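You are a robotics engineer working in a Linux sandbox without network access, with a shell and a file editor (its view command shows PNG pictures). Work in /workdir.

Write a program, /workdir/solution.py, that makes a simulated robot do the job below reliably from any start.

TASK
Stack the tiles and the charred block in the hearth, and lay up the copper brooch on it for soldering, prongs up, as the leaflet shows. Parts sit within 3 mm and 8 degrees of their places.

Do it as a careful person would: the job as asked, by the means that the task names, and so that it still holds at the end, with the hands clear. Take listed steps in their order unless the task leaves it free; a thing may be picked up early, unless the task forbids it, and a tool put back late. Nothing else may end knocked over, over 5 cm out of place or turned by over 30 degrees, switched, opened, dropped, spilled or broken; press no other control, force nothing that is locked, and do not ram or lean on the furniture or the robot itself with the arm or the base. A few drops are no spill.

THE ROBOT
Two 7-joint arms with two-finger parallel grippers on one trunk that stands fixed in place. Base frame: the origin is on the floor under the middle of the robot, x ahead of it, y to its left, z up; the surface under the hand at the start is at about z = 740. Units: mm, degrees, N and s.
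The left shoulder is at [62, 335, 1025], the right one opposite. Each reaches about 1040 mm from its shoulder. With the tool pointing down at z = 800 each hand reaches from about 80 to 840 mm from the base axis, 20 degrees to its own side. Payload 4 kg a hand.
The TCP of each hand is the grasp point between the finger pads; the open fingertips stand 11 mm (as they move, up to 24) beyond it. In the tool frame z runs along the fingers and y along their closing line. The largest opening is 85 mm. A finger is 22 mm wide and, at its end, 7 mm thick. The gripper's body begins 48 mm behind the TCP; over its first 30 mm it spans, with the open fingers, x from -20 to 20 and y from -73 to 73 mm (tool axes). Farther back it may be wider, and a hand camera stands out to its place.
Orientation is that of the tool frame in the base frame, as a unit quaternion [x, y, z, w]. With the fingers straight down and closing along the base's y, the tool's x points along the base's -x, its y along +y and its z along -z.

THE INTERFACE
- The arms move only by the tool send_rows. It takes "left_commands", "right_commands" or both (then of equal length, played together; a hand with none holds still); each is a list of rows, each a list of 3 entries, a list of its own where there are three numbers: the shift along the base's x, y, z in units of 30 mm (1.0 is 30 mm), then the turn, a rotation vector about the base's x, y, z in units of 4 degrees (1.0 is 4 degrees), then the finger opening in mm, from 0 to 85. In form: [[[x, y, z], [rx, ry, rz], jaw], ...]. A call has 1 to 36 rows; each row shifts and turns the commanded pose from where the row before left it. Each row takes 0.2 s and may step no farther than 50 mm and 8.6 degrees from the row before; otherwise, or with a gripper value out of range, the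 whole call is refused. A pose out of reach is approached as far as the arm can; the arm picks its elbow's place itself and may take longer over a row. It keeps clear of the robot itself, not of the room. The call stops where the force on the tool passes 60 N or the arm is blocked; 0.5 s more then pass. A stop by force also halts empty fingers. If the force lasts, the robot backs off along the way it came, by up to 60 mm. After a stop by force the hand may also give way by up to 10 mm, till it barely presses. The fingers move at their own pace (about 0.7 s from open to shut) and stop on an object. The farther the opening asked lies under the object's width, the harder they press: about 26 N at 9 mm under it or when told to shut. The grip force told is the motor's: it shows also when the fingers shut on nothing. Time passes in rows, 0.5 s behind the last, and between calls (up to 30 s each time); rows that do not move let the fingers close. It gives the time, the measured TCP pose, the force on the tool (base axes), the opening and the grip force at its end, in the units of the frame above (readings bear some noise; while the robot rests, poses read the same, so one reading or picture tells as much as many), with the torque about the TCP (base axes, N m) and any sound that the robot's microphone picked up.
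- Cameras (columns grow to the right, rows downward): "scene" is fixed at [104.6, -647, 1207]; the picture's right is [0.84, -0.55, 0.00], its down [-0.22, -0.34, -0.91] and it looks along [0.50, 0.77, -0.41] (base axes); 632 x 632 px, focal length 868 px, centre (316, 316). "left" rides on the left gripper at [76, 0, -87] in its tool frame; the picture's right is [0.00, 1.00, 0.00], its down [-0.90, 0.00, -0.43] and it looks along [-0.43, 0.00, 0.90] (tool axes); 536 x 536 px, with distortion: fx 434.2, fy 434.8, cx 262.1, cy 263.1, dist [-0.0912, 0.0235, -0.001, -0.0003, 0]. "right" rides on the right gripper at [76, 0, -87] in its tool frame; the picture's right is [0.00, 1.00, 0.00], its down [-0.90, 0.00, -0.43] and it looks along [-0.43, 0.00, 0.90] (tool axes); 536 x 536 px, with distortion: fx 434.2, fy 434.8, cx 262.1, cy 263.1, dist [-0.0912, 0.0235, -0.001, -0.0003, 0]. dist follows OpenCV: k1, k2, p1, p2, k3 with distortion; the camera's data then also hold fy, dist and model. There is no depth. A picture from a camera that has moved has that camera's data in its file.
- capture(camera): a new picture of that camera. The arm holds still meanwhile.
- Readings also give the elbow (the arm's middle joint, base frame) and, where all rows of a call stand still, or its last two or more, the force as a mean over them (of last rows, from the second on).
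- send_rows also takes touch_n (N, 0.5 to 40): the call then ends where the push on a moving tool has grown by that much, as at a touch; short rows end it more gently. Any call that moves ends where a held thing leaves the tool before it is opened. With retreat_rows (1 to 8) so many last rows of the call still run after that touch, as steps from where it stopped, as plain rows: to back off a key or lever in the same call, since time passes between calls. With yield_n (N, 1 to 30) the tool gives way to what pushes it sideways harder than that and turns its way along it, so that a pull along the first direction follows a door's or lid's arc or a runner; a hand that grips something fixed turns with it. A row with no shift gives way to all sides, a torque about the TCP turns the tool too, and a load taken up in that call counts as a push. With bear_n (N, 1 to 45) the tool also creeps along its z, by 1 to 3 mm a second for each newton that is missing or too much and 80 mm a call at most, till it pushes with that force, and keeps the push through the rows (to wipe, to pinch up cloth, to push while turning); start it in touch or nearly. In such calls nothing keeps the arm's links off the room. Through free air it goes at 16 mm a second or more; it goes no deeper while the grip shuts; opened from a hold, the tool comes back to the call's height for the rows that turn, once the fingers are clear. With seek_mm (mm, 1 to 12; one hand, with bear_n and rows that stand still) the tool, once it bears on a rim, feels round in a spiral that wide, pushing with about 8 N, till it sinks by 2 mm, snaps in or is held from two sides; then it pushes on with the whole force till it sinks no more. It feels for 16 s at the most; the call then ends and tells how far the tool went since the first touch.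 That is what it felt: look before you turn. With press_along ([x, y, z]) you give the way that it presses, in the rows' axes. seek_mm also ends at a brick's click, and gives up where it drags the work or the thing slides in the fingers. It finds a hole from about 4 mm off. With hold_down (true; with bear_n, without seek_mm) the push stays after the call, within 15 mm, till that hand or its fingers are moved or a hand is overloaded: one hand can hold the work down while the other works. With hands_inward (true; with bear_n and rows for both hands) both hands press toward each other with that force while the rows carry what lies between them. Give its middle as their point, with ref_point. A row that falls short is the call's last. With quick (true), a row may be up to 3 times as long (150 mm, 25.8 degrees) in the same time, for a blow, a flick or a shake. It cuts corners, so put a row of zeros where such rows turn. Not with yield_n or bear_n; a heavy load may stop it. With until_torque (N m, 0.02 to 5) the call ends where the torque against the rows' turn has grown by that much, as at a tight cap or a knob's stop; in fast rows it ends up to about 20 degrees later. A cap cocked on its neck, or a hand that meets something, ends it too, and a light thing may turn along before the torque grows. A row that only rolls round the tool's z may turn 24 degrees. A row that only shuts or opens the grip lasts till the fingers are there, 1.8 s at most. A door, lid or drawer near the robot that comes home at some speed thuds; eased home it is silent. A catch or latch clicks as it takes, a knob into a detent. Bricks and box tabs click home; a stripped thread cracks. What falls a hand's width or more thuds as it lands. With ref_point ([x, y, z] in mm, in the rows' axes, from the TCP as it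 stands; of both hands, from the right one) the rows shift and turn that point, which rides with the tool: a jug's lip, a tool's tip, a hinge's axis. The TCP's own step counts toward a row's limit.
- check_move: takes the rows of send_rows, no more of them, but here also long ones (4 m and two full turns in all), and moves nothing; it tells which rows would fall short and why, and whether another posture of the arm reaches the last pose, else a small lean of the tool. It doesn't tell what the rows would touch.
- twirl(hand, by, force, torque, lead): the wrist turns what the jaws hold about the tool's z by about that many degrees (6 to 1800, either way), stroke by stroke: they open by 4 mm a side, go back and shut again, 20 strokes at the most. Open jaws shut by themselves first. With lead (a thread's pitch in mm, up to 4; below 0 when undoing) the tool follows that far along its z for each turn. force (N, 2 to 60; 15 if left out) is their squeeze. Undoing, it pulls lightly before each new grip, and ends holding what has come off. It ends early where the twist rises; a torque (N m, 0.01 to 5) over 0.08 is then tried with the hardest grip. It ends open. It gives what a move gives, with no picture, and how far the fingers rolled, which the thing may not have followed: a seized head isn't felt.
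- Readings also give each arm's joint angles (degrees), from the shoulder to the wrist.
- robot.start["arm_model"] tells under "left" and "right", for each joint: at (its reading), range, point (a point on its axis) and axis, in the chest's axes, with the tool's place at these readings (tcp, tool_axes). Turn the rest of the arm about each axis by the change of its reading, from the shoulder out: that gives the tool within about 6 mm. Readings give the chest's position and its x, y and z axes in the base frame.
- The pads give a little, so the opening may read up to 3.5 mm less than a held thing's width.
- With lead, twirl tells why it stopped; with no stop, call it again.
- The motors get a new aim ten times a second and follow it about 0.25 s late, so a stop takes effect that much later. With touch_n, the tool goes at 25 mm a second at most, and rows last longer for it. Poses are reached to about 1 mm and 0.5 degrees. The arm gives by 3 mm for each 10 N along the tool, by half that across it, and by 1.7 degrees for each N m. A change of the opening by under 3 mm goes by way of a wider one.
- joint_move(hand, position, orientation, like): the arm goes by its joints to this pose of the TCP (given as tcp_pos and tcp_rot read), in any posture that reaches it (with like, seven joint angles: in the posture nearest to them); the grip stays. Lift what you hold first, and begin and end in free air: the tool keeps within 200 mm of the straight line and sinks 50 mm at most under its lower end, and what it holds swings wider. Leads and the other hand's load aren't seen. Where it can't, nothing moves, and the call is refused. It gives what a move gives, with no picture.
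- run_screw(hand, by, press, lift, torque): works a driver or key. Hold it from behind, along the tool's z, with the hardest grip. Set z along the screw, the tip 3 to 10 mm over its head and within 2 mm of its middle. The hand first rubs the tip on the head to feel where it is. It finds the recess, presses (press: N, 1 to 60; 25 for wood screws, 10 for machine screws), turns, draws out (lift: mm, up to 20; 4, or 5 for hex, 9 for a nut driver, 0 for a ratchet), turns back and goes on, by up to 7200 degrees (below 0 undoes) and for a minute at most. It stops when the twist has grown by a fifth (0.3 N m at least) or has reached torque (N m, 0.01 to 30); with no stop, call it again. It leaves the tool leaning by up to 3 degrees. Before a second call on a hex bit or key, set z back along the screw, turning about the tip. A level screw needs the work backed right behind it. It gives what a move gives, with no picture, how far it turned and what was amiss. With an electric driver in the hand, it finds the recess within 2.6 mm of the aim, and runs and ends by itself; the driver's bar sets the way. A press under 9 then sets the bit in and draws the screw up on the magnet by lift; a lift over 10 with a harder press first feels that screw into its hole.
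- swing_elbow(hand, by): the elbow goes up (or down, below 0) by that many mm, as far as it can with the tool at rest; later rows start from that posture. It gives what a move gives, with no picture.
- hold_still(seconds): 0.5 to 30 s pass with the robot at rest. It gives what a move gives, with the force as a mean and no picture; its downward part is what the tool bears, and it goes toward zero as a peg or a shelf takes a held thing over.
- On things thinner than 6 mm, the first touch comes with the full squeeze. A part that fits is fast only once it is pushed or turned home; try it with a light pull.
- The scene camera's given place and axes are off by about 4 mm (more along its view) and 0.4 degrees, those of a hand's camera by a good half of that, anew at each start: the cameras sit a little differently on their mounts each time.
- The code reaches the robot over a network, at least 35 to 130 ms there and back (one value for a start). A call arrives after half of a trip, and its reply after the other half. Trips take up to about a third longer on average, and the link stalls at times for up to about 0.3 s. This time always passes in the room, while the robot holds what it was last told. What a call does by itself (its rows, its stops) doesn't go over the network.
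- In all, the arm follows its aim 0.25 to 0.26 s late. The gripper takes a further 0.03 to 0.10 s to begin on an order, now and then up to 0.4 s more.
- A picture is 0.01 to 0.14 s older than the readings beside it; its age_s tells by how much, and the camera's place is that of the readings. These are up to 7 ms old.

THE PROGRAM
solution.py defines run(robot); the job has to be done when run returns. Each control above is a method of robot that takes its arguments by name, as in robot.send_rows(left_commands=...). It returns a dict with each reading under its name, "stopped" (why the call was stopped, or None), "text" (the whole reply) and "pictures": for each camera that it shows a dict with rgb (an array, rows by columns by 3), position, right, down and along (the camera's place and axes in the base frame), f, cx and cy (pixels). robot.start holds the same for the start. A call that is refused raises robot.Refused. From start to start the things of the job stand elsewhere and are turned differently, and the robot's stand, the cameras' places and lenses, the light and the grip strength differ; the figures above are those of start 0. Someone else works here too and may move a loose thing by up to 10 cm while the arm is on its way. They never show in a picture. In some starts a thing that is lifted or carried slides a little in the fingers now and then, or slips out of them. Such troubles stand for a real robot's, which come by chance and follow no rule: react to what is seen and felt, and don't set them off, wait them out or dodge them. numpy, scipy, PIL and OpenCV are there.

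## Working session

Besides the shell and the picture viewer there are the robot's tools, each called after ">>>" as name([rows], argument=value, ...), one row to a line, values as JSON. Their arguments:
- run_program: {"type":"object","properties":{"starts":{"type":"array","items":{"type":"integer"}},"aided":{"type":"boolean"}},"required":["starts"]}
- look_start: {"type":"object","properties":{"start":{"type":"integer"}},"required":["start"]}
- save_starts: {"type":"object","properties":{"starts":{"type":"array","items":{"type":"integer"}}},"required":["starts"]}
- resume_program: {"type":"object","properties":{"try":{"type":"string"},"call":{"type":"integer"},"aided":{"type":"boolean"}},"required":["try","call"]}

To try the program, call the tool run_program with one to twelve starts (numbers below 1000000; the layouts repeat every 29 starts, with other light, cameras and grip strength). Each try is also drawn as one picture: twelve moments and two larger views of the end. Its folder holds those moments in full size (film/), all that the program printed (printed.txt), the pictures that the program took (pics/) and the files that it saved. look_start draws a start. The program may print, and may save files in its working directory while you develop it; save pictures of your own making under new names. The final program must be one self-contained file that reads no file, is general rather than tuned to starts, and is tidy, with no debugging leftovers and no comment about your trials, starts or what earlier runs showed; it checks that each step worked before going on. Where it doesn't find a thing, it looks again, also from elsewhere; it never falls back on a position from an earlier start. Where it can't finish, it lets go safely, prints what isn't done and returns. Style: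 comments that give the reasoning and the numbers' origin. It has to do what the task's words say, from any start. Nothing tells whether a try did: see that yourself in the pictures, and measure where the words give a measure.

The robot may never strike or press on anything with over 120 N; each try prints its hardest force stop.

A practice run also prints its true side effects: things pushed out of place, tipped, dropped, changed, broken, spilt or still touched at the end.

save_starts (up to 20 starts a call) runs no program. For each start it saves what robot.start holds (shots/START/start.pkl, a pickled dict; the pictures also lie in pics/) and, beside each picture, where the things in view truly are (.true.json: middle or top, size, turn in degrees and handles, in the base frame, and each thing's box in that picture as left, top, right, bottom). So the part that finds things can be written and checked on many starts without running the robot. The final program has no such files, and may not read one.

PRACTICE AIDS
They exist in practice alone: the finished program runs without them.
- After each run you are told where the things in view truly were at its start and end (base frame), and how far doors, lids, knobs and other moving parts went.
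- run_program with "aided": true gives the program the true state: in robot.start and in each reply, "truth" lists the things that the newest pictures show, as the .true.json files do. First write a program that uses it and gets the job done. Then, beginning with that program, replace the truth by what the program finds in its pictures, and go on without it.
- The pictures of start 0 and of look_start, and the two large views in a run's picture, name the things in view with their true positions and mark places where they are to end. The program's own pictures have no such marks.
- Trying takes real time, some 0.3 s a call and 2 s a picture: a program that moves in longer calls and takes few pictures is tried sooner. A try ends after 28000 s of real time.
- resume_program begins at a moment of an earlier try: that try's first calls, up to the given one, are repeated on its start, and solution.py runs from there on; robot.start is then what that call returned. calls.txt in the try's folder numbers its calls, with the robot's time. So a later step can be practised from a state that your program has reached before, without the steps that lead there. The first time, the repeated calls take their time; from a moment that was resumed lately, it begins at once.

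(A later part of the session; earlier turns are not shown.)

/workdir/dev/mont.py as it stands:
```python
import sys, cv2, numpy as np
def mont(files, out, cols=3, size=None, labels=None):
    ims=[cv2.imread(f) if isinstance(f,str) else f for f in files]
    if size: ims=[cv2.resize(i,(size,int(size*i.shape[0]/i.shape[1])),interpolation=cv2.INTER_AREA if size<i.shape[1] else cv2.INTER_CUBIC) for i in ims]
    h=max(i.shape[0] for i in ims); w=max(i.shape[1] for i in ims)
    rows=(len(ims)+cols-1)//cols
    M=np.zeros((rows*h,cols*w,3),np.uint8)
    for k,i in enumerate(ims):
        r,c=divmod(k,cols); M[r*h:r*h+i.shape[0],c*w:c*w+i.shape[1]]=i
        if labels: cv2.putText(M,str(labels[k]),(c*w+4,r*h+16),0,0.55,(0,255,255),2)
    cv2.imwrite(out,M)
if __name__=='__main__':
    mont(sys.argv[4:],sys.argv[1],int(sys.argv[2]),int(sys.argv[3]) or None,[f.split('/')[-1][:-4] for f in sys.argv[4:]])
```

```bash
cd /workdir && cat src/a_geometry.py src/b_vision.py
```

```text
"""Stack the tiles and the block in the hearth and lay up the copper brooch on the block.

The leaflet's order: two tiles into the hearth's pockets, the block across them, the back
plate onto the block's pins, four tubes into the round collars, four small prong settings
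into the square ones, the large prong setting into the middle.

The hand cameras chart the table from above. Each part is then measured close up by fitting
the edges of its model to the picture. The collars leave only 0.5 mm of play, less than the
cameras' mounts are off, so the held part and its seat are measured in one and the same
picture, and the depth at which the part touches tells whether it went in.

Units are mm, degrees and N. A pose is a 4 x 4 matrix in the base frame; a part's origin is
the middle of its underside.
"""
import collections
import contextlib
import functools
import itertools

import cv2
import numpy as np
from numpy.linalg import inv, norm
from scipy.optimize import least_squares
from scipy.spatial.transform import Rotation

TABLE = 740.0  # given with the task


class Trouble(Exception):
    """A step did not work; the text says what was seen or felt."""


# ---------------------------------------------------------------------------- poses

def pose(x=0.0, y=0.0, z=0.0, yaw=0.0, pitch=0.0, roll=0.0):
    T = np.eye(4)
    T[:3, :3] = Rotation.from_euler("ZYX", [yaw, pitch, roll], degrees=True).as_matrix()
    T[:3, 3] = x, y, z
    return T


def apply(T, points):
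    return points @ T[:3, :3].T + T[:3, 3]


def shifted(T, x=0.0, y=0.0, z=0.0):
    """The pose moved along the base's axes."""
    T = T.copy()
    T[:3, 3] += x, y, z
    return T


def nudged(T, step):
    """The pose moved by a shift and a rotation vector, both in its own axes."""
    D = np.eye(4)
    D[:3, :3] = Rotation.from_rotvec(step[3:], degrees=True).as_matrix()
    D[:3, 3] = step[:3]
    return T @ D


def offset(A, B):
    """The step that nudges A into B."""
    D = inv(A) @ B
    return np.r_[D[:3, 3], Rotation.from_matrix(D[:3, :3]).as_rotvec(degrees=True)]


def heading(T):
    return np.degrees(np.arctan2(T[1, 0], T[0, 0]))


def tilt(T):
    return np.degrees(np.arccos(np.clip(T[2, 2], -1, 1)))


def apart(A, B):
    """The level distance between two poses."""
    return norm(A[:2, 3] - B[:2, 3])


def wrapped(angle, period=360.0):
    return (angle + period / 2) % period - period / 2


DOWN = pose(pitch=180)  # fingers straight down, closing along y, the camera towards -x


# ---------------------------------------------------------------------------- models

class Solid:
    """An upright box or cylinder; hollow if it has a wall, a mere mark if it has no height."""

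    def __init__(self, half, z, at=(0, 0), yaw=0, wall=0, circular=False):
        self.half, self.z, self.wall, self.circular = np.ones(2) * half, z, wall, circular
        self.frame = pose(*at, yaw=yaw)
        self.local = inv(self.frame)

    def holds(self, points, margin=0.02):
        p = apply(self.local, points)
        order = 2 if self.circular else np.inf
        inside = norm(p[:, :2] / (self.half + margin), order, axis=1) < 1
        if self.wall:
            inside &= norm(p[:, :2] / (self.half - self.wall - margin), order, axis=1) > 1
        return inside & (p[:, 2] > self.z[0]) & (p[:, 2] < self.z[1])

    def crossing(self, p, d, half):
        """Where the rays p + t d enter and leave the outline, as values of t."""
        p, d = p[:, :2] / half, d[:, :2] / half
        if not self.circular:
            a, b = (-1 - p) / d, (1 - p) / d
            return np.minimum(a, b).max(1), np.maximum(a, b).min(1)
        a, b = (d * d).sum(1), (p * d).sum(1)
        root = np.sqrt(np.maximum(b * b - a * ((p * p).sum(1) - 1), 0))
        return (-b - root) / a, (-b + root) / a

    def hides(self, points, eye, skin=0.08):
        """Which points the solid hides; the skin lets points on its own surface be seen."""
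        if self.z[0] == self.z[1]:
            return np.zeros(len(points), bool)
        p = apply(self.local, points)
        d = apply(self.local, eye) - p + 1e-7
        a, b = (self.z[0] + skin - p[:, 2]) / d[:, 2], (self.z[1] - skin - p[:, 2]) / d[:, 2]
        enter, leave = self.crossing(p, d, self.half - skin)
        enter = np.maximum(np.maximum(enter, np.minimum(a, b)), 0)
        leave = np.minimum(np.minimum(leave, np.maximum(a, b)), 1)
        if not self.wall:
            return enter < leave
        first, last = self.crossing(p, d, self.half - self.wall + skin)
        return (enter < leave) & ((enter < first) | (leave > last))

    def rims(self, step):
        """Points and tangents along the level edges."""
        found = []
        for half in [self.half, self.half - self.wall][:2 if self.wall else 1]:
            if self.circular:
                a = spaced(0, 2 * np.pi, min(step / half[0], 1.0))
                xy, along = np.c_[np.cos(a), np.sin(a)], np.c_[-np.sin(a), np.cos(a)]
            else:
                u, v = (spaced(-1, 1, step / h) for h in half)
                xy = np.array([(k, s) for k in u for s in (-1, 1)]
                              + [(s, k) for k in v for s in (-1, 1)])
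                along = np.repeat(np.eye(2), [2 * len(u), 2 * len(v)], axis=0)
            for z in {self.z[0] + 0.01, self.z[1] - 0.01} if self.z[0] < self.z[1] else self.z[:1]:
                found.append(np.c_[xy * half, np.full(len(xy), z), along, np.zeros(len(xy))])
        return self.placed(np.vstack(found))

    def uprights(self, step, eye):
        """Points and tangents along a box's corners, or a cylinder's sides as the eye sees them."""
        corners = np.array(list(itertools.product((-1, 1), repeat=2)))
        if self.circular:
            x, y, _ = apply(self.local, eye)
            a = np.arctan2(y, x) + np.array([-1, 1]) * np.arccos(
                min(1, self.half[0] / np.hypot(x, y + 1e-9)))
            corners = np.c_[np.cos(a), np.sin(a)]
        found = [(*c * self.half, z, 0, 0, 1) for c in corners for z in spaced(*self.z, step)]
        return self.placed(np.reshape(found, (-1, 6)))

    def placed(self, edges):
        return np.c_[apply(self.frame, edges[:, :3]), edges[:, 3:] @ self.frame[:3, :3].T]


def spaced(low, high, step):
    """The middles of equal pieces, about one step long, between low and high."""
    count = int(np.ceil((high - low) / step))
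    return low + (np.arange(count) + 0.5) * (high - low) / max(count, 1)


class Shape:
    """A kind of thing, made of solids whose edges are sampled each `step` mm.

    It looks the same after each turn by `period` about its z. `usual` is how well its edges
    agree with a picture of it: thin and dull ones show less.
    """

    def __init__(self, name, solids, step, period=180, usual=0.8):
        self.name, self.solids, self.step = name, solids, step
        self.period, self.usual = period, usual
        self.rims = np.vstack([s.rims(step) for s in solids])
        # The ends of a thin rod are too small to show.
        self.lines = np.vstack([self.exposed(s, s.rims(step)) for s in solids if max(s.half) > 1])
        self.half, self.height = abs(self.rims[:, :2]).max(0), self.rims[:, 2].max()
        self.hull = Solid(self.half + 0.5, (self.rims[:, 2].min() - 0.5, self.height + 0.5))

    def exposed(self, solid, edges):
        """Drops the edges that lie within another solid, or flush in its face."""
        for other in self.solids:
            if other is not solid:
                edges = edges[~other.holds(edges[:, :3])]
        return edges

    def hides(self, points, eye):
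        hidden = self.hull.hides(points, eye)
        if hidden.any():
            hidden[hidden] = np.any([s.hides(points[hidden], eye) for s in self.solids], axis=0)
        return hidden

    def edges(self, eye):
        """Points and tangents (n x 6) of the edges that face the eye."""
        edges = np.vstack([self.lines] + [s.uprights(self.step, eye) for s in self.solids])
        return edges[~self.hides(edges[:, :3], eye)]


# All sizes below were measured in close pictures of the things.
HEARTH_FLOOR, PLATE_FLOOR = 4.0, 2.0
MARK = (PLATE_FLOOR + 0.1,) * 2  # of a hole in the plate only the upper edge shows
POCKETS, PINS = (-33.0, 33.0), (-16.0, 16.0)
# The eight outer seats lie on a 31 mm ring, each turned outward: round, square, round, ...
RING = [pose(yaw=22.5 + 45 * k) @ pose(31.0) for k in range(8)]


def hearth_solids():
    solids = [Solid((95.8, 67.8), (0, HEARTH_FLOOR))]
    solids += [Solid((29.5, 54.5), (HEARTH_FLOOR, 8), (x, 0), wall=3) for x in POCKETS]
    for end in (-1, 1):
        solids.append(Solid((1.75, 33.7), (HEARTH_FLOOR, 26.3), (83.15 * end, 0)))
        for side in (-1, 1):
            solids.append(Solid((5.45, 1.75), (HEARTH_FLOOR, 26.3), (75.95 * end, 31.95 * side)))
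            solids.append(Solid(3.7, (5.4, 5.4), (84.2 * end, 56.1 * side), circular=True))
    return solids


def plate_solids():
    solids = [Solid(26, (0, PLATE_FLOOR), circular=True),
              Solid(10.6, (PLATE_FLOOR, 10), wall=1.1), Solid(6.9, MARK)]
    for k, seat in enumerate(RING):
        at = seat[:2, 3]
        solids += [Solid(10.2, (0, PLATE_FLOOR), at, circular=True),
                   Solid(3.77, MARK, at, circular=True),
                   Solid(7.5, (PLATE_FLOOR, 6), at, heading(seat), wall=1.0) if k % 2 else
                   Solid(8.1, (PLATE_FLOOR, 5.8), at, wall=1.2, circular=True)]
    return solids


def prong_solids(half, bands, top):
    """Two square bands, joined by a prong in each corner and a strut in each side."""
    corners = itertools.product((1 - half, half - 1), repeat=2)
    sides = (half - 0.75) * np.r_[np.eye(2), -np.eye(2)]
    return ([Solid(half, band, wall=0.92) for band in bands]
            + [Solid(0.95, (0, top), corner, circular=True) for corner in corners]
            + [Solid(0.75, (bands[0][1], bands[1][0]), side, circular=True) for side in sides])


HEARTH = Shape("hearth", hearth_solids(), 3.0, usual=0.65)
TILE = Shape("tile", [Solid((49.8, 24.7), (0, 14.8))], 2.0)
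BLOCK = Shape("block", [Solid((79.8, 28.7), (0, 23))]
              + [Solid(1.45, (23, 29.5), (x, 0), circular=True) for x in PINS], 2.0)
PIN_HOLES = Shape("pin holes", [Solid(2.25, MARK, (x, 0), circular=True) for x in PINS], 0.4)
PLATE = Shape("back plate", plate_solids() + PIN_HOLES.solids, 2.0)
TUBE = Shape("tube setting", [Solid(6.2, (0, 14), wall=1.0, circular=True)], 1.0, 15, 0.85)
SMALL = Shape("small prong setting", prong_solids(6, [(0, 5.1), (9.2, 12.3)], 16.6), 1.0, 90, 0.6)
LARGE = Shape("large prong setting", prong_solids(9, [(0, 8), (14, 18.8)], 26), 1.3, 90, 0.65)
SETTINGS = (TUBE, SMALL, LARGE)
# The wide open fingers' rubber faces and backing plates, in the tool frame.
PADS = Shape("pads", [Solid((10.9, half), (-26.8, 9.5), (0, side * y)) for side in (-1, 1)
                      for y, half in ((43.3, 0.8), (46.5, 2.4))], 1.5, usual=0.65)


def fingertip(width):
    """How far the fingertips stand beyond the TCP: they swing on 57 mm links (felt by touch)."""
    return np.sqrt(57.15 ** 2 - (width / 2 - 5) ** 2) - 32.6


def finger_solids(width):
    """Both fingers in the tool frame: the pad, the link behind it, and the knuckle above."""
    tip, solids = fingertip(width), []
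    for half_x, thick, start, end in ((11, 7, 0, 40), (9, 14.5, 7, 42),
                                      (18, max(32, 60 - width / 2), 42, tip + 48)):
        solids += [Solid((half_x, thick / 2), (tip - end, tip - start),
                         (0, side * (width + thick) / 2)) for side in (-1, 1)]
    return solids


class Thing:
    """Something on the table. A setting seen only from afar has no shape yet."""

    def __init__(self, shape, T, measured=False, propped=False):
        self.shape, self.T, self.measured = shape, T, measured
        self.propped = propped  # it has dropped onto other things
        self.seat = None        # once in place: its pose on what bears it


# ---------------------------------------------------------------------------- pictures

def camera_pose(picture):
    T = np.eye(4)
    axes = np.c_[picture["right"], picture["down"], picture["along"]]
    T[:3, :3], T[:3, 3] = Rotation.from_matrix(axes).as_matrix(), picture["position"]
    return T


def sample(image, uv):
    uv = uv.astype(np.float32)
    return cv2.remap(image, uv[..., 0], uv[..., 1], cv2.INTER_LINEAR,
                     borderMode=cv2.BORDER_REPLICATE)


def root(weight, floor):
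    """Scales a pose's misfit to units of its error, which the models' own faults keep over a floor."""
    return np.linalg.cholesky(inv(inv(weight + 1e-6 * np.eye(6)) + np.diag(np.square(floor)))).T


class View:
    """One picture, with the camera's pose and the fingers that stand in it."""

    def __init__(self, picture, T, fingers, blur=0.7):
        self.picture, self.T, self.fingers, self.blur = picture, T, fingers, blur
        self.rgb = picture["rgb"].astype(np.float32)
        self.focal = np.array([picture["f"], picture.get("fy", picture["f"])])
        self.centre = np.array([picture["cx"], picture["cy"]])
        self.dist = picture.get("dist", (0,) * 5)
        # The square root evens out the grain between dark and bright places.
        self.smooth = cv2.GaussianBlur(np.sqrt(self.rgb + 4), (0, 0), blur)
        gx, gy = (cv2.Sobel(self.smooth, -1, *d, scale=1 / 8) for d in ((1, 0), (0, 1)))
        xx, xy, yy = (gx * gx).sum(2), (gx * gy).sum(2), (gy * gy).sum(2)
        # Edge direction as a doubled angle, so that dark-to-bright equals bright-to-dark.
        # Its length nears 1 where an edge stands well out of the picture's usual texture.
        self.slant = np.dstack([xx - yy, 2 * xy]) / (xx + yy + 4 * np.median(xx + yy))[..., None]

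    def blurred(self):
        """The same view with broad edges, which a rougher guess still meets."""
        return View(self.picture, self.T, self.fingers, blur=2.0)

    def changes(self, before, point):
        """How much each pixel differs from an earlier view of the point from the same place."""
        level = point + 80 * np.array([(1, 1, 0), (1, -1, 0), (-1, -1, 0), (-1, 1, 0)])
        warp = cv2.getPerspectiveTransform(*(np.float32(v.project(level)) for v in (before, self)))
        now, earlier = np.log(self.smooth), np.log(cv2.warpPerspective(
            before.smooth, warp, self.rgb.shape[1::-1], borderMode=cv2.BORDER_REPLICATE))
        earlier += np.median(now - earlier, axis=(0, 1))
        # What lies higher or lower than the point is still off by a few pixels.
        return np.min([cv2.GaussianBlur(norm(now - np.roll(earlier, shift, (0, 1)), axis=2), (0, 0), 2)
                       for shift in itertools.product(range(-3, 4), repeat=2)], axis=0)

    def project(self, points):
        q = apply(inv(self.T), points)
        xy = np.clip(q[..., :2] / np.maximum(q[..., 2:], 1), -1.2, 1.2)  # the lens model's range
        x, y = xy[..., 0], xy[..., 1]
        r = x * x + y * y
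        k1, k2, p1, p2, k3 = self.dist
        gain = 1 + r * (k1 + r * (k2 + r * k3))
        return np.stack([x * gain + 2 * p1 * x * y + p2 * (r + 2 * x * x),
                         y * gain + 2 * p2 * x * y + p1 * (r + 2 * y * y)],
                        axis=-1) * self.focal + self.centre

    def shows(self, points, others=(), fingers=True):
        """Which points lie in the picture, and behind neither a finger nor one of the others."""
        uv = self.project(points)
        seen = ((uv > 3) & (uv < np.array(self.rgb.shape[1::-1]) - 4)).all(1)
        for thing in [self.fingers] * fingers + list(others):
            local = inv(thing.T)
            seen[seen] = ~thing.shape.hides(apply(local, points[seen]), apply(local, self.T[:3, 3]))
        return seen

    def edges(self, shape, T, others):
        """The shape's edge points in view (in its own axes), their pixels and normals."""
        edges = shape.edges(apply(inv(T), self.T[:3, 3]))
        edges = edges[self.shows(apply(T, edges[:, :3]), others, shape is not PADS)]
        uv = self.project(apply(T, edges[:, :3]))
        along = self.project(apply(T, edges[:, :3] + 0.05 * edges[:, 3:])) - uv
        return edges[:, :3], uv, along[:, ::-1] * (-1, 1) / (norm(along, axis=1)[:, None] + 1e-9)

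    def agreement(self, uv, normals):
        """1 if the picture has edges at these pixels that run as the normals say; 0 by chance."""
        doubled = np.c_[normals[:, 0] ** 2 - normals[:, 1] ** 2, 2 * normals.prod(1)]
        return (sample(self.slant, uv) * doubled).sum(-1).mean(-1)

    def nearest_edges(self, uv, normals, window):
        """How far along each normal the picture's edge lies (to a part of a pixel), how strong."""
        k = np.arange(-window - 1, window + 1.01, 0.5)
        line = uv[:, None] + normals[:, None] * k[:, None]
        aside = (normals[:, ::-1] * (-1, 1))[:, None]
        profile = sum(sample(self.smooth, line + j * aside) for j in (-1, 0, 1)) / 3
        slope = norm(profile[:, 2:] - profile[:, :-2], axis=2)
        before, here, after, k = slope[:, :-2], slope[:, 1:-1], slope[:, 2:], k[2:-2]
        peaks = here * ((here > before) & (here >= after)) * np.exp(-1.4 * (k / window) ** 2)
        best = np.arange(len(uv)), peaks.argmax(1)
        bend = np.minimum(before[best] - 2 * here[best] + after[best], -1e-6)
        found = peaks[best] > 0
        return found * (k[best[1]] + (before[best] - after[best]) / bend / 4), found * here[best]

    def misses(self, shape, T, others, window):
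        """For each edge point: how far the picture's edge lies, the trust in that, and how the
        point moves as the pose is nudged."""
        points, uv, normals = self.edges(shape, T, others)
        if len(points) < FEW:
            return np.zeros((0, 8))
        miss, strength = self.nearest_edges(uv, normals, window)
        slopes = [((self.project(apply(nudged(T, step), points)) - uv) * normals).sum(1) / 0.01
                  for step in 0.01 * np.eye(6)]
        trust = np.minimum(strength / (np.median(strength) + 1e-6), 1.5)
        return np.column_stack([miss, trust, *slopes])


FEW = 20  # fewer edge points than this may agree with a picture by chance


def scan(views, shape, poses, reach, others=(), axes=np.eye(3)[:2], pull=0.0):
    """Slides each pose by up to `reach` along the axes; gives (score, pose), the best first.

    Each mm costs `pull`, so that a shadow's edge does not win over the expected one.
    """
    found = []
    for T in poses:
        outlines = []
        for view in views:
            edges = view.edges(shape, T, others)
            points, uv, normals = (e[::1 + len(views) * len(e) // 400] for e in edges)
            if len(points) >= FEW:
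                slope = np.stack([view.project(apply(T, points) + axis) - uv for axis in axes])
                outlines.append((view, uv, normals, slope))
        if not outlines:
            continue
        speed = np.mean([norm(slope, axis=2).mean(1) for *_, slope in outlines], axis=0)
        width, best = 1.5 * views[0].blur / speed, np.zeros(len(axes))  # an edge's ridge, in mm
        for counts, stride in ((np.ceil(reach / width), width), ([2] * len(axes), width / 3)):
            grid = best + stride * np.stack(np.meshgrid(
                *(np.arange(-count, count + 1) for count in counts)), axis=-1).reshape(-1, len(axes))
            scores = np.mean([view.agreement(uv + np.tensordot(grid, slope, 1), normals)
                              for view, uv, normals, slope in outlines], axis=0)
            scores = scores / shape.usual - pull * norm(grid, axis=1)
            best = grid[scores.argmax()]
        found.append((scores.max(), shifted(T, *best @ axes)))
    return sorted(found, key=lambda match: -match[0])


def fit(views, shape, T, spread, others=(), prior=None):
    """Pulls the model's edges onto those of the pictures.

    `spread` is how far the pose may lie from `prior` (else from T), as a step in its own axes.
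    Gives the score, the pose, and the weight (6 x 6) that the pictures lend to it.
    """
    prior, stiffness = T if prior is None else prior, np.diag(1 / np.square(spread))
    for window in np.round(views[0].blur * np.array([7, 6, 4, 4])) / 2:
        rows = np.vstack([view.misses(shape, T, others, window) for view in views])
        if not len(rows):
            return 0.0, T, np.zeros((6, 6))
        miss, trust, J, step = rows[:, 0], rows[:, 1], rows[:, 2:], np.zeros(6)
        for _ in range(5):
            # Neighbouring points err alike, so each counts as good to 1 px only.
            weights = trust / (1 + (4 * (J @ step - miss) / window) ** 2)
            weight = J.T @ (J * weights[:, None])
            step = np.linalg.solve(weight + stiffness,
                                   J.T @ (weights * miss) + stiffness @ offset(T, prior))
        T = nudged(T, step)
    outlines = [(view, *view.edges(shape, T, others)[1:]) for view in views]
    total = sum(len(uv) * view.agreement(uv[None], normals)[0]
                for view, uv, normals in outlines if len(uv))
    return total / max(FEW, sum(len(uv) for _, uv, _ in outlines)) / shape.usual, T, weight
```

```bash
cd /workdir && cat src/c_chart.py src/d_arm.py
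```

```text
# ---------------------------------------------------------------------------- the chart

CELL = 2.0
CORNER = np.array([290.0, -560.0])  # the chart covers all of the table that the arms reach
GRID = np.dstack(np.meshgrid(np.arange(CORNER[0], 1060, CELL), np.arange(CORNER[1], 800, CELL),
                             indexing="ij"))


def grown(mask, by):
    """The mask or heights widened by so many mm; narrowed if that is below 0."""
    disc = cv2.getStructuringElement(cv2.MORPH_ELLIPSE, (2 * round(abs(by) / CELL) + 1,) * 2)
    return (cv2.dilate if by > 0 else cv2.erode)(mask.astype(np.float32), disc).astype(mask.dtype)


def blobs(mask):
    """The connected pieces of a mask, the largest first."""
    count, labels, stats, _ = cv2.connectedComponentsWithStats(mask.astype(np.uint8))
    order = sorted(range(1, count), key=lambda k: -stats[k, cv2.CC_STAT_AREA])
    return (labels == k for k in order)


def behind(pale):
    """All that lies in or behind a large pale area, bridging the 130 mm wide prints on it."""
    card = np.zeros(pale.shape, np.uint8)
    for piece in blobs(grown(grown(pale, -2), 6)):
        if piece.sum() * CELL ** 2 < 2500:
            break
        card[grown(piece, -4)] = 1
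    card = cv2.morphologyEx(card, cv2.MORPH_CLOSE, np.ones((1, int(130 / CELL)), np.uint8))
    return np.cumsum(card, axis=0) > 0


def footprint(shape, T, grid, margin=0.0):
    """Which of these level places the shape covers."""
    xy = abs((grid - T[:2, 3]) @ T[:2, :2])
    if shape in (PLATE, TUBE):
        return norm(xy, axis=-1) < shape.half[0] + margin
    return (xy < shape.half + margin).all(-1)


def colours(view, others):
    """What one view shows in the chart's cells: a mask for each colour, and the cells it sees."""
    # At half a tile's height, the things' sides smear out as much one way as the other.
    points = np.dstack([GRID, np.full(GRID.shape[:2], TABLE + 7)])
    seen = grown(view.shows(points.reshape(-1, 3), others).reshape(GRID.shape[:2]), -4)
    r, g, b = np.moveaxis(sample(np.log(cv2.GaussianBlur(view.rgb, (0, 0), 0.8) + 6),
                                 view.project(points)), 2, 0)
    # The table fills most of the near half. Colours relative to it are free of the camera's
    # cast: redness is 0.03 on card and walls, 0.04 on char, 0.06 on steel, over 0.2 on copper.
    table = seen & (GRID[..., 0] < 740)
    red, yellow, light = (c - np.median(c[table]) for c in (r - g, g - b, g))
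    gold = yellow > np.maximum(red, 0) + 0.22
    copper = (red > 0.16) & ~gold
    tint = cv2.GaussianBlur(np.minimum(red, 0.06), (0, 0), 1.5)
    grey = (tint > 0.017) & ~copper & ~gold
    card = behind(seen & ~copper & ~gold & (light > 0.2) & (light + 15 * tint > 0.7))
    return seen, {"card": card, "copper": copper, "gold": gold, "steel": grey,
                  "char": grey & (light < -0.45), "other": copper | (red < -0.08)}


def best_match(image, shape):
    """Where the shape's footprint best fits the image: (score, pose); 1 is a perfect fit."""
    size = int(norm(shape.half) / CELL) + 6
    patch = np.dstack(np.mgrid[-size:size + 1, -size:size + 1]) * CELL
    best = (0.0, None)
    for yaw in [0] if shape is PLATE else range(0, 180, 5):
        inside, wide = (footprint(shape, pose(yaw=yaw), patch, margin) for margin in (0, 8))
        rim = wide & ~inside
        score = cv2.filter2D(image, -1, inside / inside.sum() - 0.7 * rim / rim.sum(),
                             borderType=cv2.BORDER_CONSTANT)
        cell = np.unravel_index(score.argmax(), score.shape)
        if score[cell] > best[0]:
            best = score[cell], pose(*GRID[cell], TABLE, yaw)
    return best


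def chart(views, wanted, known):
    """Looks for the wanted large things and for settings, leaving out the known things.

    Gives what it found, the heights of all else that stands on the table, and the y of the wall
    at the table's left end (else of the chart's end).
    """
    seen, masks = zip(*(colours(view, known) for view in views))

    def vote(name, voters):
        ayes = sum(voter & mask[name] for voter, mask in zip(voters, masks))
        return (ayes / np.maximum(sum(voters), 1)).astype(np.float32)

    # A leaflet hides different ground in each view; only its foot is the same in all.
    leaflet = behind(vote("card", seen) > 0.65)
    bare = [s & ~grown(mask["card"] | leaflet, 4) for s, mask in zip(seen, masks)]
    share = {name: vote(name, bare) for name in masks[0]}
    for thing in known:
        for image in share.values():
            image[footprint(thing.shape, thing.T, GRID, 4)] = 0
    colour = {HEARTH: "steel", BLOCK: "char", TILE: "copper", PLATE: "copper"}
    found, wanted = [], list(wanted)
    while wanted:  # the best match first, since a tile half fits the plate and the plate a tile
        score, T, shape = max((best_match(share[colour[shape]], shape) + (shape,)
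                               for shape in set(wanted)), key=lambda match: match[0])
        if score < 0.45:
            break
        wanted.remove(shape)
        found.append(Thing(shape, T))
        for image in share.values():
            image[footprint(shape, T, GRID, 8)] = 0
    for piece in blobs(share["copper"] > 0.5):
        cells = GRID[piece]
        if len(cells) * CELL ** 2 < 50:
            break
        sides = cv2.minAreaRect(cells.astype(np.float32))[1]
        if min(sides) < 32 and max(sides) < 50:  # the large setting, smeared; a jar is wider
            found.append(Thing(None, pose(*cells.mean(0), TABLE)))
            share["other"][grown(piece, 6)] = 0
    # Leaflets rise by 1.6 mm for each mm behind their foot; gold parts are flat; jars are 55 mm.
    heights = 1.6 * CELL * np.cumsum(grown(leaflet, 4), axis=0)
    heights = np.maximum(heights, 12.0 * (share["gold"] > 0.5))
    heights = np.maximum(heights, 55.0 * grown(grown(share["other"] > 0.5, -4), 12))
    # The wall has the card's tint from its foot outward: in over half of each column's cells,
    # against under a tenth on the table.
    counted = (sum(seen) > 0) & ~leaflet
    for thing in known + found:
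        counted &= ~footprint(thing.shape or LARGE, thing.T, GRID, 8)
    tinted = (vote("steel", seen) * counted).sum(0) / np.maximum(counted.sum(0), 1)
    wall = GRID[0, ::-1, 1][np.cumsum(tinted[::-1] - 0.3).argmax()]
    return found, heights.astype(np.float32), wall


def relief(ground, things):
    """Heights over the table: the ground with these things on it."""
    heights = ground.copy()
    corners = np.array(list(itertools.product((-1, 1), (-1, 1), (0, 1))))
    boxes = [apply(thing.T @ s.frame, corners * (*s.half, s.z[1] - s.z[0]) + (0, 0, s.z[0]))
             for thing in things for s in (thing.shape or LARGE).solids]
    for box in sorted(boxes, key=lambda box: box[:, 2].max()):
        cells = np.round((box[:, 1::-1] - CORNER[::-1]) / CELL).astype(np.int32)
        cv2.fillConvexPoly(heights, cv2.convexHull(cells), float(box[:, 2].max() - TABLE))
    return np.maximum(heights, ground)


def clearance(points, heights):
    """How high the lowest of the points stands over what lies under it."""
    i, j = np.clip(np.round((points[:, :2] - CORNER) / CELL).astype(int),
                   0, np.array(heights.shape) - 1).T
    return (points[:, 2] - TABLE - heights[i, j]).min()


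# ---------------------------------------------------------------------------- one arm

WRIST = 309.5   # from the wrist's middle to the TCP, by the arm model
REACH = 722.0   # shoulder to wrist: 735 fully stretched, less a reserve for corrections
OPEN = 85.0


def swing_and_spin(T):
    """Splits a tool pose's turn into its lean from straight down and its spin about itself."""
    axis = np.cross((0, 0, -1), T[:3, 2])
    swing = axis / (norm(axis) + 1e-9) * np.degrees(np.arccos(np.clip(-T[2, 2], -1, 1)))
    return swing, heading(nudged(np.eye(4), np.r_[0, 0, 0, -swing]) @ T @ DOWN)


@functools.lru_cache(None)
def hand_points(width):
    """Points on the hand's outline in the tool frame: palm, body, camera, plug, wrist."""
    solids = finger_solids(width) + [
        Solid((20, max(65, width / 2 + 31)), (-84, -48)), Solid(40, (-200, -78), circular=True),
        Solid((36, 18), (-120, -72), (68, 0)), Solid((10, 20), (-120, -65), (-40, 0)),
        Solid((40, 48), (-168, -138), (40, 0)), Solid(48, (-WRIST, -200), circular=True)]
    far = np.array([1e3, 0, 0])
    return np.vstack([edges for s in solids for edges in (s.rims(6), s.uprights(6, far))])[:, :3]


class Arm:
    """Moves one arm by absolute poses, and takes its camera's pictures."""

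    def __init__(self, robot, name):
        self.robot, self.name, self.side = robot, name, 1 if name == "left" else -1
        self.reading, self.jaw = robot.start, OPEN
        self.shoulder = np.array([62.0, 335.0 * self.side, 1025.0])
        self.mounts = [inv(self.read_pose()) @ camera_pose(robot.start["pictures"][name])]
        self.mount = self.mounts[0]  # the camera in the tool frame, as the pictures give it
        self.askew = np.zeros(6)     # how the camera really sits, as a step from that
        self.bias = np.eye(4)        # from the tool's reading to its pose
        self.wall = np.inf           # the y that the hand must stay short of
        self.held = None             # the part in the fingers
        self.grip = None             # its pose in the tool frame
        self.opened = OPEN           # the opening with which it was picked

    def read_pose(self):
        T = np.eye(4)
        T[:3, :3] = Rotation.from_quat(self.reading[self.name + "_tcp_rot"]).as_matrix()
        T[:3, 3] = self.reading[self.name + "_tcp_pos"]
        return T

    @property
    def tool(self):
        return self.read_pose() @ self.bias

    @property
    def width(self):
        return float(np.clip(self.reading[self.name + "_width"], 0, OPEN))

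    def holds(self):
        """Whether the part is still there: else the fingers have shut by 9 mm more."""
        return bool(self.held) and self.width > self.jaw + 4

    def look(self):
        picture = self.robot.capture(camera=self.name)["pictures"][self.name]
        camera = camera_pose(picture)
        # The tool's reading wanders by up to 1 mm with the posture, the camera's given pose does
        # not. So the first pictures fix the mount, and then each picture corrects the reading.
        if len(self.mounts) < 5:
            self.mounts.append(inv(self.read_pose()) @ camera)
            first = self.mounts[0]
            self.mount = nudged(first, np.mean([offset(first, m) for m in self.mounts], axis=0))
        self.bias = inv(self.read_pose()) @ camera @ inv(self.mount)
        fingers = Thing(Shape("fingers", finger_solids(self.width), 30), self.tool)
        return View(picture, nudged(camera, self.askew), fingers)

    def stretch(self, T):
        """The line from the shoulder to the wrist."""
        return T[:3, 3] - WRIST * T[:3, 2] - self.shoulder

    def twist(self, T):
        """About how far the last joint stands from its inner stop (0), in -30..330."""
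        across = np.cross(self.stretch(T), T[:3, 2])
        return (self.side * np.degrees(np.arctan2(-across @ T[:3, 0], across @ T[:3, 1]))
                + 30) % 360 - 30

    def reaches(self, T, lift=0):
        """Whether the arm is long enough, with room in the last joint and in the wrist's bend.

        It must also get to `lift` mm above the pose, where it needs less of a reserve.
        """
        line = self.stretch(T)
        return (260 < norm(line[:2]) and norm(line) < REACH and norm(line + (0, 0, lift)) < REACH + 8
                and line @ T[:3, 2] > np.cos(np.radians(112)) * norm(line)
                and 25 < self.twist(T) < 300 and self.beyond(T) == 0)

    def beyond(self, T):
        """By how much the hand comes nearer to the wall than 25 mm."""
        return max(0, (hand_points(OPEN) @ T[1, :3]).max() + T[1, 3] + 25 - self.wall)

    def winding(self, T):
        """About how far the hand must spin to get to this pose; its last joint stops at 175."""
        return self.side * (self.twist(T) - 175 + self.reading[self.name + "_joint angles"][6])

    @staticmethod
    def between(A, B, step, about=0):
        """Poses from A (left out) to B, spinning the way round that is nearest to `about`."""
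        (swing_a, spin_a), (swing_b, spin_b) = swing_and_spin(A), swing_and_spin(B)
        spin = about + wrapped(spin_b - spin_a - about)
        turn = abs(spin) + norm(swing_b - swing_a)
        count = int(max(1, np.ceil(norm(B[:3, 3] - A[:3, 3]) / step), np.ceil(turn / 8)))
        return [nudged(pose(*A[:3, 3] + k * (B[:3, 3] - A[:3, 3])),
                       np.r_[0, 0, 0, swing_a + k * (swing_b - swing_a)])
                @ pose(yaw=spin_a + k * spin) @ DOWN for k in np.arange(1, count + 1) / count]

    def rows(self, poses, step):
        path = [self.tool]
        for T in poses:
            path += self.between(path[-1], T, step)
        return [[list((B[:3, 3] - A[:3, 3]) / 30),
                 list(Rotation.from_matrix(B[:3, :3] @ A[:3, :3].T).as_rotvec(degrees=True) / 4),
                 self.jaw] for A, B in zip(path, path[1:])]

    def send(self, rows, **options):
        """Plays the rows; tells why they were cut short, if they were."""
        # The elbow swings out as the hand spins, so it is looked after each 64 degrees.
        count = 8 if 4 * sum(norm(row[1]) for row in rows) > 64 else 36
        for first in range(0, len(rows), count):
            self.reading = self.robot.send_rows(
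                **{self.name + "_commands": rows[first:first + count]}, **options)
            if self.reading["stopped"]:
                return self.reading["stopped"]
            if not options:
                self.raise_elbow()
        return None

    def raise_elbow(self):
        """Keeps the elbow over the arm's own line.

        Outward a wall may stand beside the table; far inward the wrist runs into its stops.
        """
        elbow, line = self.reading[self.name + "_elbow"] - self.shoulder, self.stretch(self.tool)
        out = self.side * elbow[1] - max(0, self.side * line[1])
        inward = self.side * np.cross(elbow, line)[2] / norm(line[:2])
        if out > 70 or inward > 150:
            note('elbow', self.name, self.reading[self.name + "_elbow"])
            with contextlib.suppress(self.robot.Refused):
                self.reading = self.robot.swing_elbow(hand=self.name, by=150)
            note('elbow now', self.reading[self.name + "_elbow"], self.reading[self.name + "_joint angles"])

    def move(self, *poses, step=45, **options):
        return self.send(self.rows(poses, step), **options)

    def set_jaw(self, opening):
        self.jaw = float(np.clip(opening, 0, OPEN))
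        self.send([[[0, 0, 0], [0, 0, 0], self.jaw]] * 2)
```

```bash
cd /workdir && for f in dev/note.py dev/suffix.py dev/drop.py dev/dropA.py dev/dropB.py dev/straylib.py /tmp/t1.py /tmp/t2.py dev/sub.py dev/tr.sh; do echo "#### $f"; cat $f; done
```

```text
#### dev/note.py


NOTES = []
def note(tag, *args):
    log = globals().get('LOG'); n = (len(log.calls) if 'robot' in vars(log) else log.n) if log else 0
    out = []
    if args and isinstance(args[0], View):
        view, shape, T, score = args[:4]
        if globals().get('KEEP') and shape: NOTES.append((n, tag, view, shape, T, score))
        if shape: out = [shape.name[:5], np.r_[T[:3, 3], heading(T)].round(2), 's=%.2f' % score]
        args = args[4:]
    if not globals().get('QUIET'): print('%3d' % n, tag, *out, *[a.round(2) if isinstance(a, np.ndarray) else a for a in args], file=globals().get('NOTEFILE'))
#### dev/suffix.py


# ======================= development only: log every call =======================
import pickle as _pickle, time as _time, traceback as _tb
np.set_printoptions(suppress=True, precision=2, linewidth=200)
_run = run
class _Log:
    def __init__(s, robot):
        s.robot, s.start, s.Refused, s.calls = robot, robot.start, robot.Refused, []
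    def __getattr__(s, name):
        def call(**kw):
            r = getattr(s.robot, name)(**kw)
            d = dict(r)
            if d.get('pictures'):
                d['pictures'] = {c: dict(p, rgb=cv2.imencode('.png', p['rgb'])[1]) for c, p in d['pictures'].items()}
            s.calls.append((name, kw, d))
            return r
        return call
def run(robot):
    global LOG, NOTEFILE
    NOTEFILE = open('notes.txt', 'w', buffering=1)
    LOG = _Log(robot); t = _time.process_time()
    try:
        _run(LOG)
    except Exception:
        print(_tb.format_exc())
    print('calls', len(LOG.calls), 'pictures', sum(c[0] == 'capture' for c in LOG.calls), 'cpu', round(_time.process_time() - t))
    _pickle.dump((robot.start, LOG.calls), open('log.pkl', 'wb'))
#### dev/drop.py

# development only: let parts fall over the hearth, to practise the recovery
DROP = dict(rate=1.0, reach=(0, 120), shapes=None, table=0.15)
_seat = Job.seat
def _dropping_seat(self, arm, seat):
    if not hasattr(self, 'rng'):
        self.rng = np.random.default_rng(int(abs(self.stack[0].T[0, 3]) * 1000) % 100000); self.dropped = set()
    part = arm.held; step = len(self.undone())
    if step in self.dropped or (DROP['shapes'] and part.shape.name[:2] not in DROP['shapes']) or self.rng.random() > DROP['rate']:
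        return _seat(self, arm, seat)
    self.dropped.add(step)
    far = self.rng.uniform(*DROP['reach']) if self.rng.random() > DROP['table'] else 200
    if part.shape in SETTINGS and far < 200: far *= 0.75
    fitting = FITTINGS[part.shape]; place = self.placed(fitting.parent)[0].T @ seat
    if self.rng.random() < DROP.get('rest', 0):
        off = self.rng.uniform(-14, 14, 2); note('TESTDROP at rest', part.shape.name, off)
        self.travel(arm, shifted(place, *off, fitting.rim + 24) @ inv(arm.grip))
        arm.set_jaw(fitting.width + 14); arm.held = None
        raise Trouble('test drop')
    rows0 = arm.rows
    def rows(poses, step):
        out = rows0(poses, step); p = arm.tool[:3, 3].copy(); off = (arm.tool @ arm.grip)[:3, 3] - p
        for k, row in enumerate(out):
            p += 30 * np.array(row[0])
            if k >= 2 and (norm((p + off - place[:3, 3])[:2]) < far + 25 or k == len(out) - 1): break
        out = out[:k + 3] + [[[0, 0, 0], [0, 0, 0], 0] for _ in range(2)]
        for row in out[k:]: row[2] = min(85, fitting.width + 14)
        arm.jaw = out[-1][2]
        return out
    arm.rows = rows
    note('TESTDROP', part.shape.name, round(far))
    try:
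        self.travel(arm, shifted(place, z=fitting.rim + 24) @ inv(arm.grip))
    except Trouble:
        pass
    finally:
        del arm.rows
    raise Trouble('test drop')
Job.seat = _dropping_seat
_travel = Job.travel
def _travel_once(self, arm, goal):
    if 'rows' in vars(arm):   # the drop's own carry
        move = arm.move
        def once(*a, **k):
            move(*a, **k); raise Trouble('test drop')
        arm.move = once
        try: _travel(self, arm, goal)
        finally: del arm.move
    return _travel(self, arm, goal)
Job.travel = _travel_once
#### dev/dropA.py
DROP.update(shapes=('ti', 'pi', 'bl', 'ba'), reach=(0, 90), table=0.0)
del STEPS[4:]
#### dev/dropB.py
DROP.update(shapes=('tu', 'sm', 'la'), reach=(20, 130), table=0.1, rest=0.4)
#### dev/straylib.py
exec(open('/workdir/dev/lib.py').read())
def convert(g,obj):
    """things/views from an old run's namespace into the current one"""
    shapes={s.name:s for s in (HEARTH,TILE,BLOCK,PLATE,TUBE,SMALL,LARGE)}
    if isinstance(obj,g['Thing']):
        t=Thing(shapes.get(obj.shape.name,obj.shape) if obj.shape else None,obj.T.copy(),obj.measured,obj.propped); t.seat=obj.seat; return t
    return View(obj.picture,obj.T,Thing(Shape('fingers',[Solid(s.half,s.z,s.frame[:2,3]) for s in obj.fingers.shape.solids],30),obj.fingers.T))
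def harvest(run,first_only=True):
    """replays a run with its own source; gives the cases: before/after views, state, later close views"""
    f=f'/workdir/runs/{run}/cases.pkl'
    if os.path.exists(f): return pickle.load(open(f,'rb'))
    src=open(f'/workdir/runs/{run}/solution.py').read().split('# ======================= development only')[0]
    g={'KEEP':True,'QUIET':True}; exec(src,g); r=Replay(run); g['LOG']=r; J=g['Job']; cases=[]; st={}
    def pack(v): return dict(picture=v.picture,T=v.T,tool=v.fingers.T,width=2*abs(v.fingers.shape.solids[0].frame[1,3])-7)
    def things(ts): return [(t.shape.name if t.shape else None,t.T.copy(),t.measured) for t in ts]
    nm='strays' if hasattr(J,'strays') else 'stray'; review,strays,look=J.review,getattr(J,nm),g['Arm'].look
    def _review(s): review(s); st['loose']=things(s.loose)
    def _strays(s):
        c=dict(n=r.n,before=pack(s.overview[2]),loose=st['loose'],stack=things(s.stack),table=s.table,views=[]); cases.append(c); st['c']=c
        return strays(s)
    def _look(s):
        v=look(s)
        if 'c' in st and len(st['c']['views'])<16: st['c']['views'].append(pack(v))
        return v
    J.review,g['Arm'].look=_review,_look; setattr(J,nm,_strays)
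    try: J(r).work()
    except (End,cv2.error) as e: print(str(e)[:50])
    pickle.dump(cases,open(f,'wb')); return cases
SH={s.name:s for s in (HEARTH,TILE,BLOCK,PLATE,TUBE,SMALL,LARGE)}
def unview(p): return View(p['picture'],p['T'],Thing(Shape('fingers',finger_solids(p['width']),30),p['tool']))
def setup(c):
    class R: start=shot(0); Refused=Exception
    job=Job(R); job.table=c['table']; job.stack=[Thing(SH[n],T,m) for n,T,m in c['stack']]
    loose=[Thing(SH.get(n),T,m) for n,T,m in c['loose']]
    job.overview=(None,None,unview(c['before']),relief(np.zeros_like(job.ground),loose)>0)
    job.look_from=lambda *a: unview(c['views'][0])
    return job
#### /tmp/t1.py
exec(open('/workdir/dev/straylib.py').read())
print(len(harvest(sys.argv[1])))
#### /tmp/t2.py
exec(open('/workdir/dev/straylib.py').read())
ims=[]
for a in sys.argv[1:]:
    run,k=a.split(':'); c=harvest(run)[int(k)]; job=setup(c); ch,st=job.stray(); print(a,ch)
    views=[unview(c['views'][i]) for i in (9,10,11)]; t=time.time(); job.loose=[st]; T0=st.T.copy()
    print(job.identify(views,st), middle(st), round(time.time()-t))
    ims+=[overlay(unview(c['views'][0]),[(st.shape,T0)],260,pad=40)]+[overlay(v,[(st.shape,st.T)],260,job.others(st),pad=30) for v in views]
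mont(ims,'view/a.png',4)
#### dev/sub.py
def sub(path,old,new,count=1):
    path='/workdir/src/'+{'a':'a_geometry.py','b':'b_vision.py','c':'c_chart.py','d':'d_arm.py','e':'e_job.py'}.get(path,path)
    s=open(path).read(); assert s.count(old)>=1,(path,old); open(path,'w').write(s.replace(old,new,count))
def between(path,start,end,new):
    path='/workdir/src/'+{'a':'a_geometry.py','b':'b_vision.py','c':'c_chart.py','d':'d_arm.py','e':'e_job.py'}.get(path,path)
    s=open(path).read(); a=s.index(start); b=s.index(end,a); open(path,'w').write(s[:a]+new+s[b:])
#### dev/tr.sh
#!/bin/bash
# tr.sh run [before] : the notes before each trouble
for r in runs/$1*; do echo "== $r"; grep -B${2:-5} TROUBLE $r/notes.txt | cut -c1-${3:-170}; done
```

```bash
cd /workdir && cat dev/lib.py; cat dev/sim.py | head -80
```

```text
import sys, os, glob, json, pickle, time
sys.path.insert(0,'/workdir/dev')
from mont import mont
for _f in sorted(glob.glob('/workdir/src/[a-z]_*.py')): exec(compile(open(_f).read(),_f,'exec'))
np.set_printoptions(suppress=True,precision=2,linewidth=220)
def shot(i): return pickle.load(open(f'/workdir/shots/{i}/start.pkl','rb'))
def truth(i):
    out={}
    for c in('scene','left','right'):
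        for t in json.load(open(f'/workdir/shots/{i}/pics/000_{c}.true.json'))['things']: out[(t['name'],tuple(t['centre']))]=t
    return list(out.values())
def overlay(v,items,size=400,others=(),pad=14,col=(255,255,0)):
    uv=np.vstack([v.edges(s,T,others)[1] for s,T in items])
    im=v.rgb.astype(np.uint8)[:,:,::-1]
    if len(uv)==0: return cv2.resize(im,(size,size))
    c=(uv.min(0)+uv.max(0))/2; h=min((uv.max(0)-uv.min(0)).max()/2+pad,290); k=size/2/h
    M=np.array([[k,0,size/2-k*c[0]],[0,k,size/2-k*c[1]]]); im=cv2.warpAffine(im,M,(size,size),flags=cv2.INTER_CUBIC)
    for p in (uv-c)*k+size/2: cv2.circle(im,(int(p[0]*16),int(p[1]*16)),12,col,-1,cv2.LINE_AA,4)
    return im
def loadlog(run):
    f=glob.glob(f'/workdir/runs/{run}/log.pkl')[0]
    start,calls=pickle.load(open(f,'rb')); return start,calls
def unpack(d):
    d=dict(d)
    if d.get('pictures'): d['pictures']={c:dict(p,rgb=cv2.imdecode(p['rgb'],1)) for c,p in d['pictures'].items()}
    return d
class End(BaseException): pass
class Replay:
    class Refused(Exception): pass
    def __init__(s,run): s.start,s.calls=loadlog(run); s.n=0
    def __getattr__(s,name):
        def call(**kw):
            if s.n>=len(s.calls) or s.calls[s.n][0]!=name: raise End(f'call {s.n}: {name} vs {s.calls[s.n][0] if s.n<len(s.calls) else None}')
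            s.n+=1; return unpack(s.calls[s.n-1][2])
        return call
def allviews(run):
    r=Replay(run); arms={h:Arm(r,h) for h in('left','right')}; out=[]
    while r.n<len(r.calls):
        name,kw,d=r.calls[r.n]
        if name=='capture': v=arms[kw['camera']].look(); v.arm=kw['camera']; v.call=r.n; out.append(v)
        else:
            r.n+=1
            if 'left_tcp_pos' in d:
                for a in arms.values(): a.reading=d
    return out
def mosaic(views):
    pts=np.dstack([GRID,np.full(GRID.shape[:2],TABLE+3)]); best=np.full(GRID.shape[:2],1e9); im=np.zeros(GRID.shape[:2]+(3,),np.uint8)
    for v in views:
        d=np.where(grown(v.shows(pts.reshape(-1,3)).reshape(best.shape),-4),norm(pts-v.T[:3,3],axis=2),2e9); k=d<best
        im[k]=sample(cv2.GaussianBlur(v.rgb,(0,0),.7),v.project(pts))[k][:,::-1]; best=np.minimum(best,d)
    return im
def drawchart(views,found,heights):
    im=mosaic(views); h=heights>0
    im[h]=im[h]*.6+.4*cv2.applyColorMap(np.clip(heights+30,0,255).astype(np.uint8),cv2.COLORMAP_TURBO)[h]
    for t in found:
        m=footprint(t.shape or TUBE,t.T,GRID,0 if t.shape else 8); im[m&~grown(m,-2)]=(0,255,0) if t.shape else (255,0,255)
    return im[::-1,::-1].copy()
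exec(open('/workdir/dev/note.py').read())
def replay(runname,quiet=False):
    global LOG,KEEP,QUIET
    LOG=Replay(runname); KEEP=True; QUIET=quiet; NOTES.clear(); job=Job(LOG)
    try: job.work()
    except End as e: print('END',e)
    return job
# keep.py run : replays a run with its own solution.py, pickles nothing; returns notes
def oldreplay(runname,upto=10**9):
    src=open(f'/workdir/runs/{runname}/solution.py').read().split('# ======================= development only')[0]
    g={'KEEP':True,'QUIET':True}; exec(src,g); r=Replay(runname); r.calls=r.calls[:upto]; g['LOG']=r
    job=g['Job'](r)
    try: job.work()
    except End as e: pass
    return g['NOTES'],job,g
exec(open('/workdir/dev/lib.py').read())
QUIET=True
SH={s.name:s for s in(TILE,BLOCK,PLATE,TUBE,SMALL,LARGE)}
class Fake:
    class Refused(Exception): pass
    start=shot(0)
def ground(w):
    hx,hy=w['h']; x,y=GRID[...,0],GRID[...,1]
    lo,hi=w['span']; 
    if hi-lo<400: lo,hi=(hi-420,hi) if lo-hy>-150 else (lo,lo+420)
    leaf=((x>w['foot'])&(y>lo)&(y<hi))|((x>hx+178)&(y<hy-485))
    h=1.6*CELL*np.cumsum(grown(leaf,4),axis=0)
    for jy in(365,-360): h=np.maximum(h,55*(np.hypot(x-hx-300,y-hy-jy)<36))
    h=np.maximum(h,12*((x>hx-115)&(x<hx+150)&(y<hy-385)&(y>hy-540)))
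    h=np.maximum(h,55*((x>hx-130)&(x<hx+120)&(y<hy-560)))
    for n,T in w['things']:
        if T[0,3]<hx+150: h[(np.hypot(x-T[0,3],y-T[1,3])<35)&(h<20)]=0
    return h.astype(np.float32)
class Sim(Job):
    def __init__(s,w):
        Job.__init__(s,Fake()); s.w=w; s.log=[]; s.worst=0; s.high=0
        s.ground=ground(w); s.arms[0].wall=w['h'][1]+578
        s.stack=[Thing(HEARTH,pose(*w['h'],740,90),True)]; s.loose=[Thing(SH[n],T.copy(),True) for n,T in w['things']]
        for a in s.arms:
            a.reading=dict(a.reading); a.move=lambda *p,a=a,**k:s.mv(a,p)
    def mv(s,a,poses):
        for T in poses: s.worst=max(s.worst,norm(a.stretch(T))); s.high=max(s.high,T[2,3]-740 if a.held else 0)
        T=poses[-1]; a.reading[a.name+'_tcp_pos']=T[:3,3]; a.reading[a.name+'_joint angles']=[0]*6+[175-a.twist(T)]; a.reading[a.name+'_tcp_rot']=Rotation.from_matrix(T[:3,:3]).as_quat(); a.reading[a.name+'_width']=max(a.jaw,FITTINGS[a.held.shape].width if a.held else 0)
    def pick(s,part,way):
        a=way.arm
        if not any(s.viewpoints(b,middle(part),160 if part.shape in SETTINGS+(PLATE,) else 230) for b in s.arms): s.log.append('NOVIEW')
        part.T=part.T@pose(yaw=way.turn); hold=pose(yaw=way.skew)@way.hold; a.jaw=a.opened=opening(part.shape,way.skew)
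        s.travel(a,shifted(part.T@hold,z=part.shape.height+6)); a.held=part; a.jaw=FITTINGS[part.shape].width-9; a.move(part.T@hold); a.grip=inv(hold); s.way=way; s.lean=tilt(a.tool@DOWN)
    def seat(s,a,seat):
        part=a.held; f=FITTINGS[part.shape]; T=s.placed(f.parent)[0].T@seat
        s.travel(a,shifted(T,z=f.rim+24)@inv(a.grip)); part.T=T; a.held=None; s.loose.remove(part); s.stack.append(part)
        s.log.append(part.shape.name[:2]+a.name[0].upper()+('%.0f'%s.lean if s.lean>1 else ''))
    def set_down(s,a,attitude=np.eye(4),**k):
        part=a.held; part.T=a.tool@a.grip; place=s.spot(a,attitude,**k); s.travel(a,shifted(place,z=38)@inv(a.grip)); part.T=pose(*place[:2,3],740,heading(place)); a.held=None
        s.log.append('(%s%s%.0f%s)'%(part.shape.name[:2],a.name[0].upper(),s.lean,'s%d'%s.way.skew if s.way.skew else ''))
    def go(s):
        try:
            for _ in range(40):
                if not s.undone(): return 'ok'
                s.advance(s.undone()[0])
            return 'LOOP'
        except Trouble as t: return 'FAIL '+str(t)
worlds=pickle.load(open('/workdir/dev/worlds.pkl','rb'))
if __name__=='__main__':
    for i in map(int,sys.argv[1:]):
        t=time.time(); s=Sim(worlds[i]); r=s.go(); print(i,r,' '.join(s.log),'| %.0f %.0f %.0fs'%(s.worst,s.high,time.time()-t),flush=True)
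```

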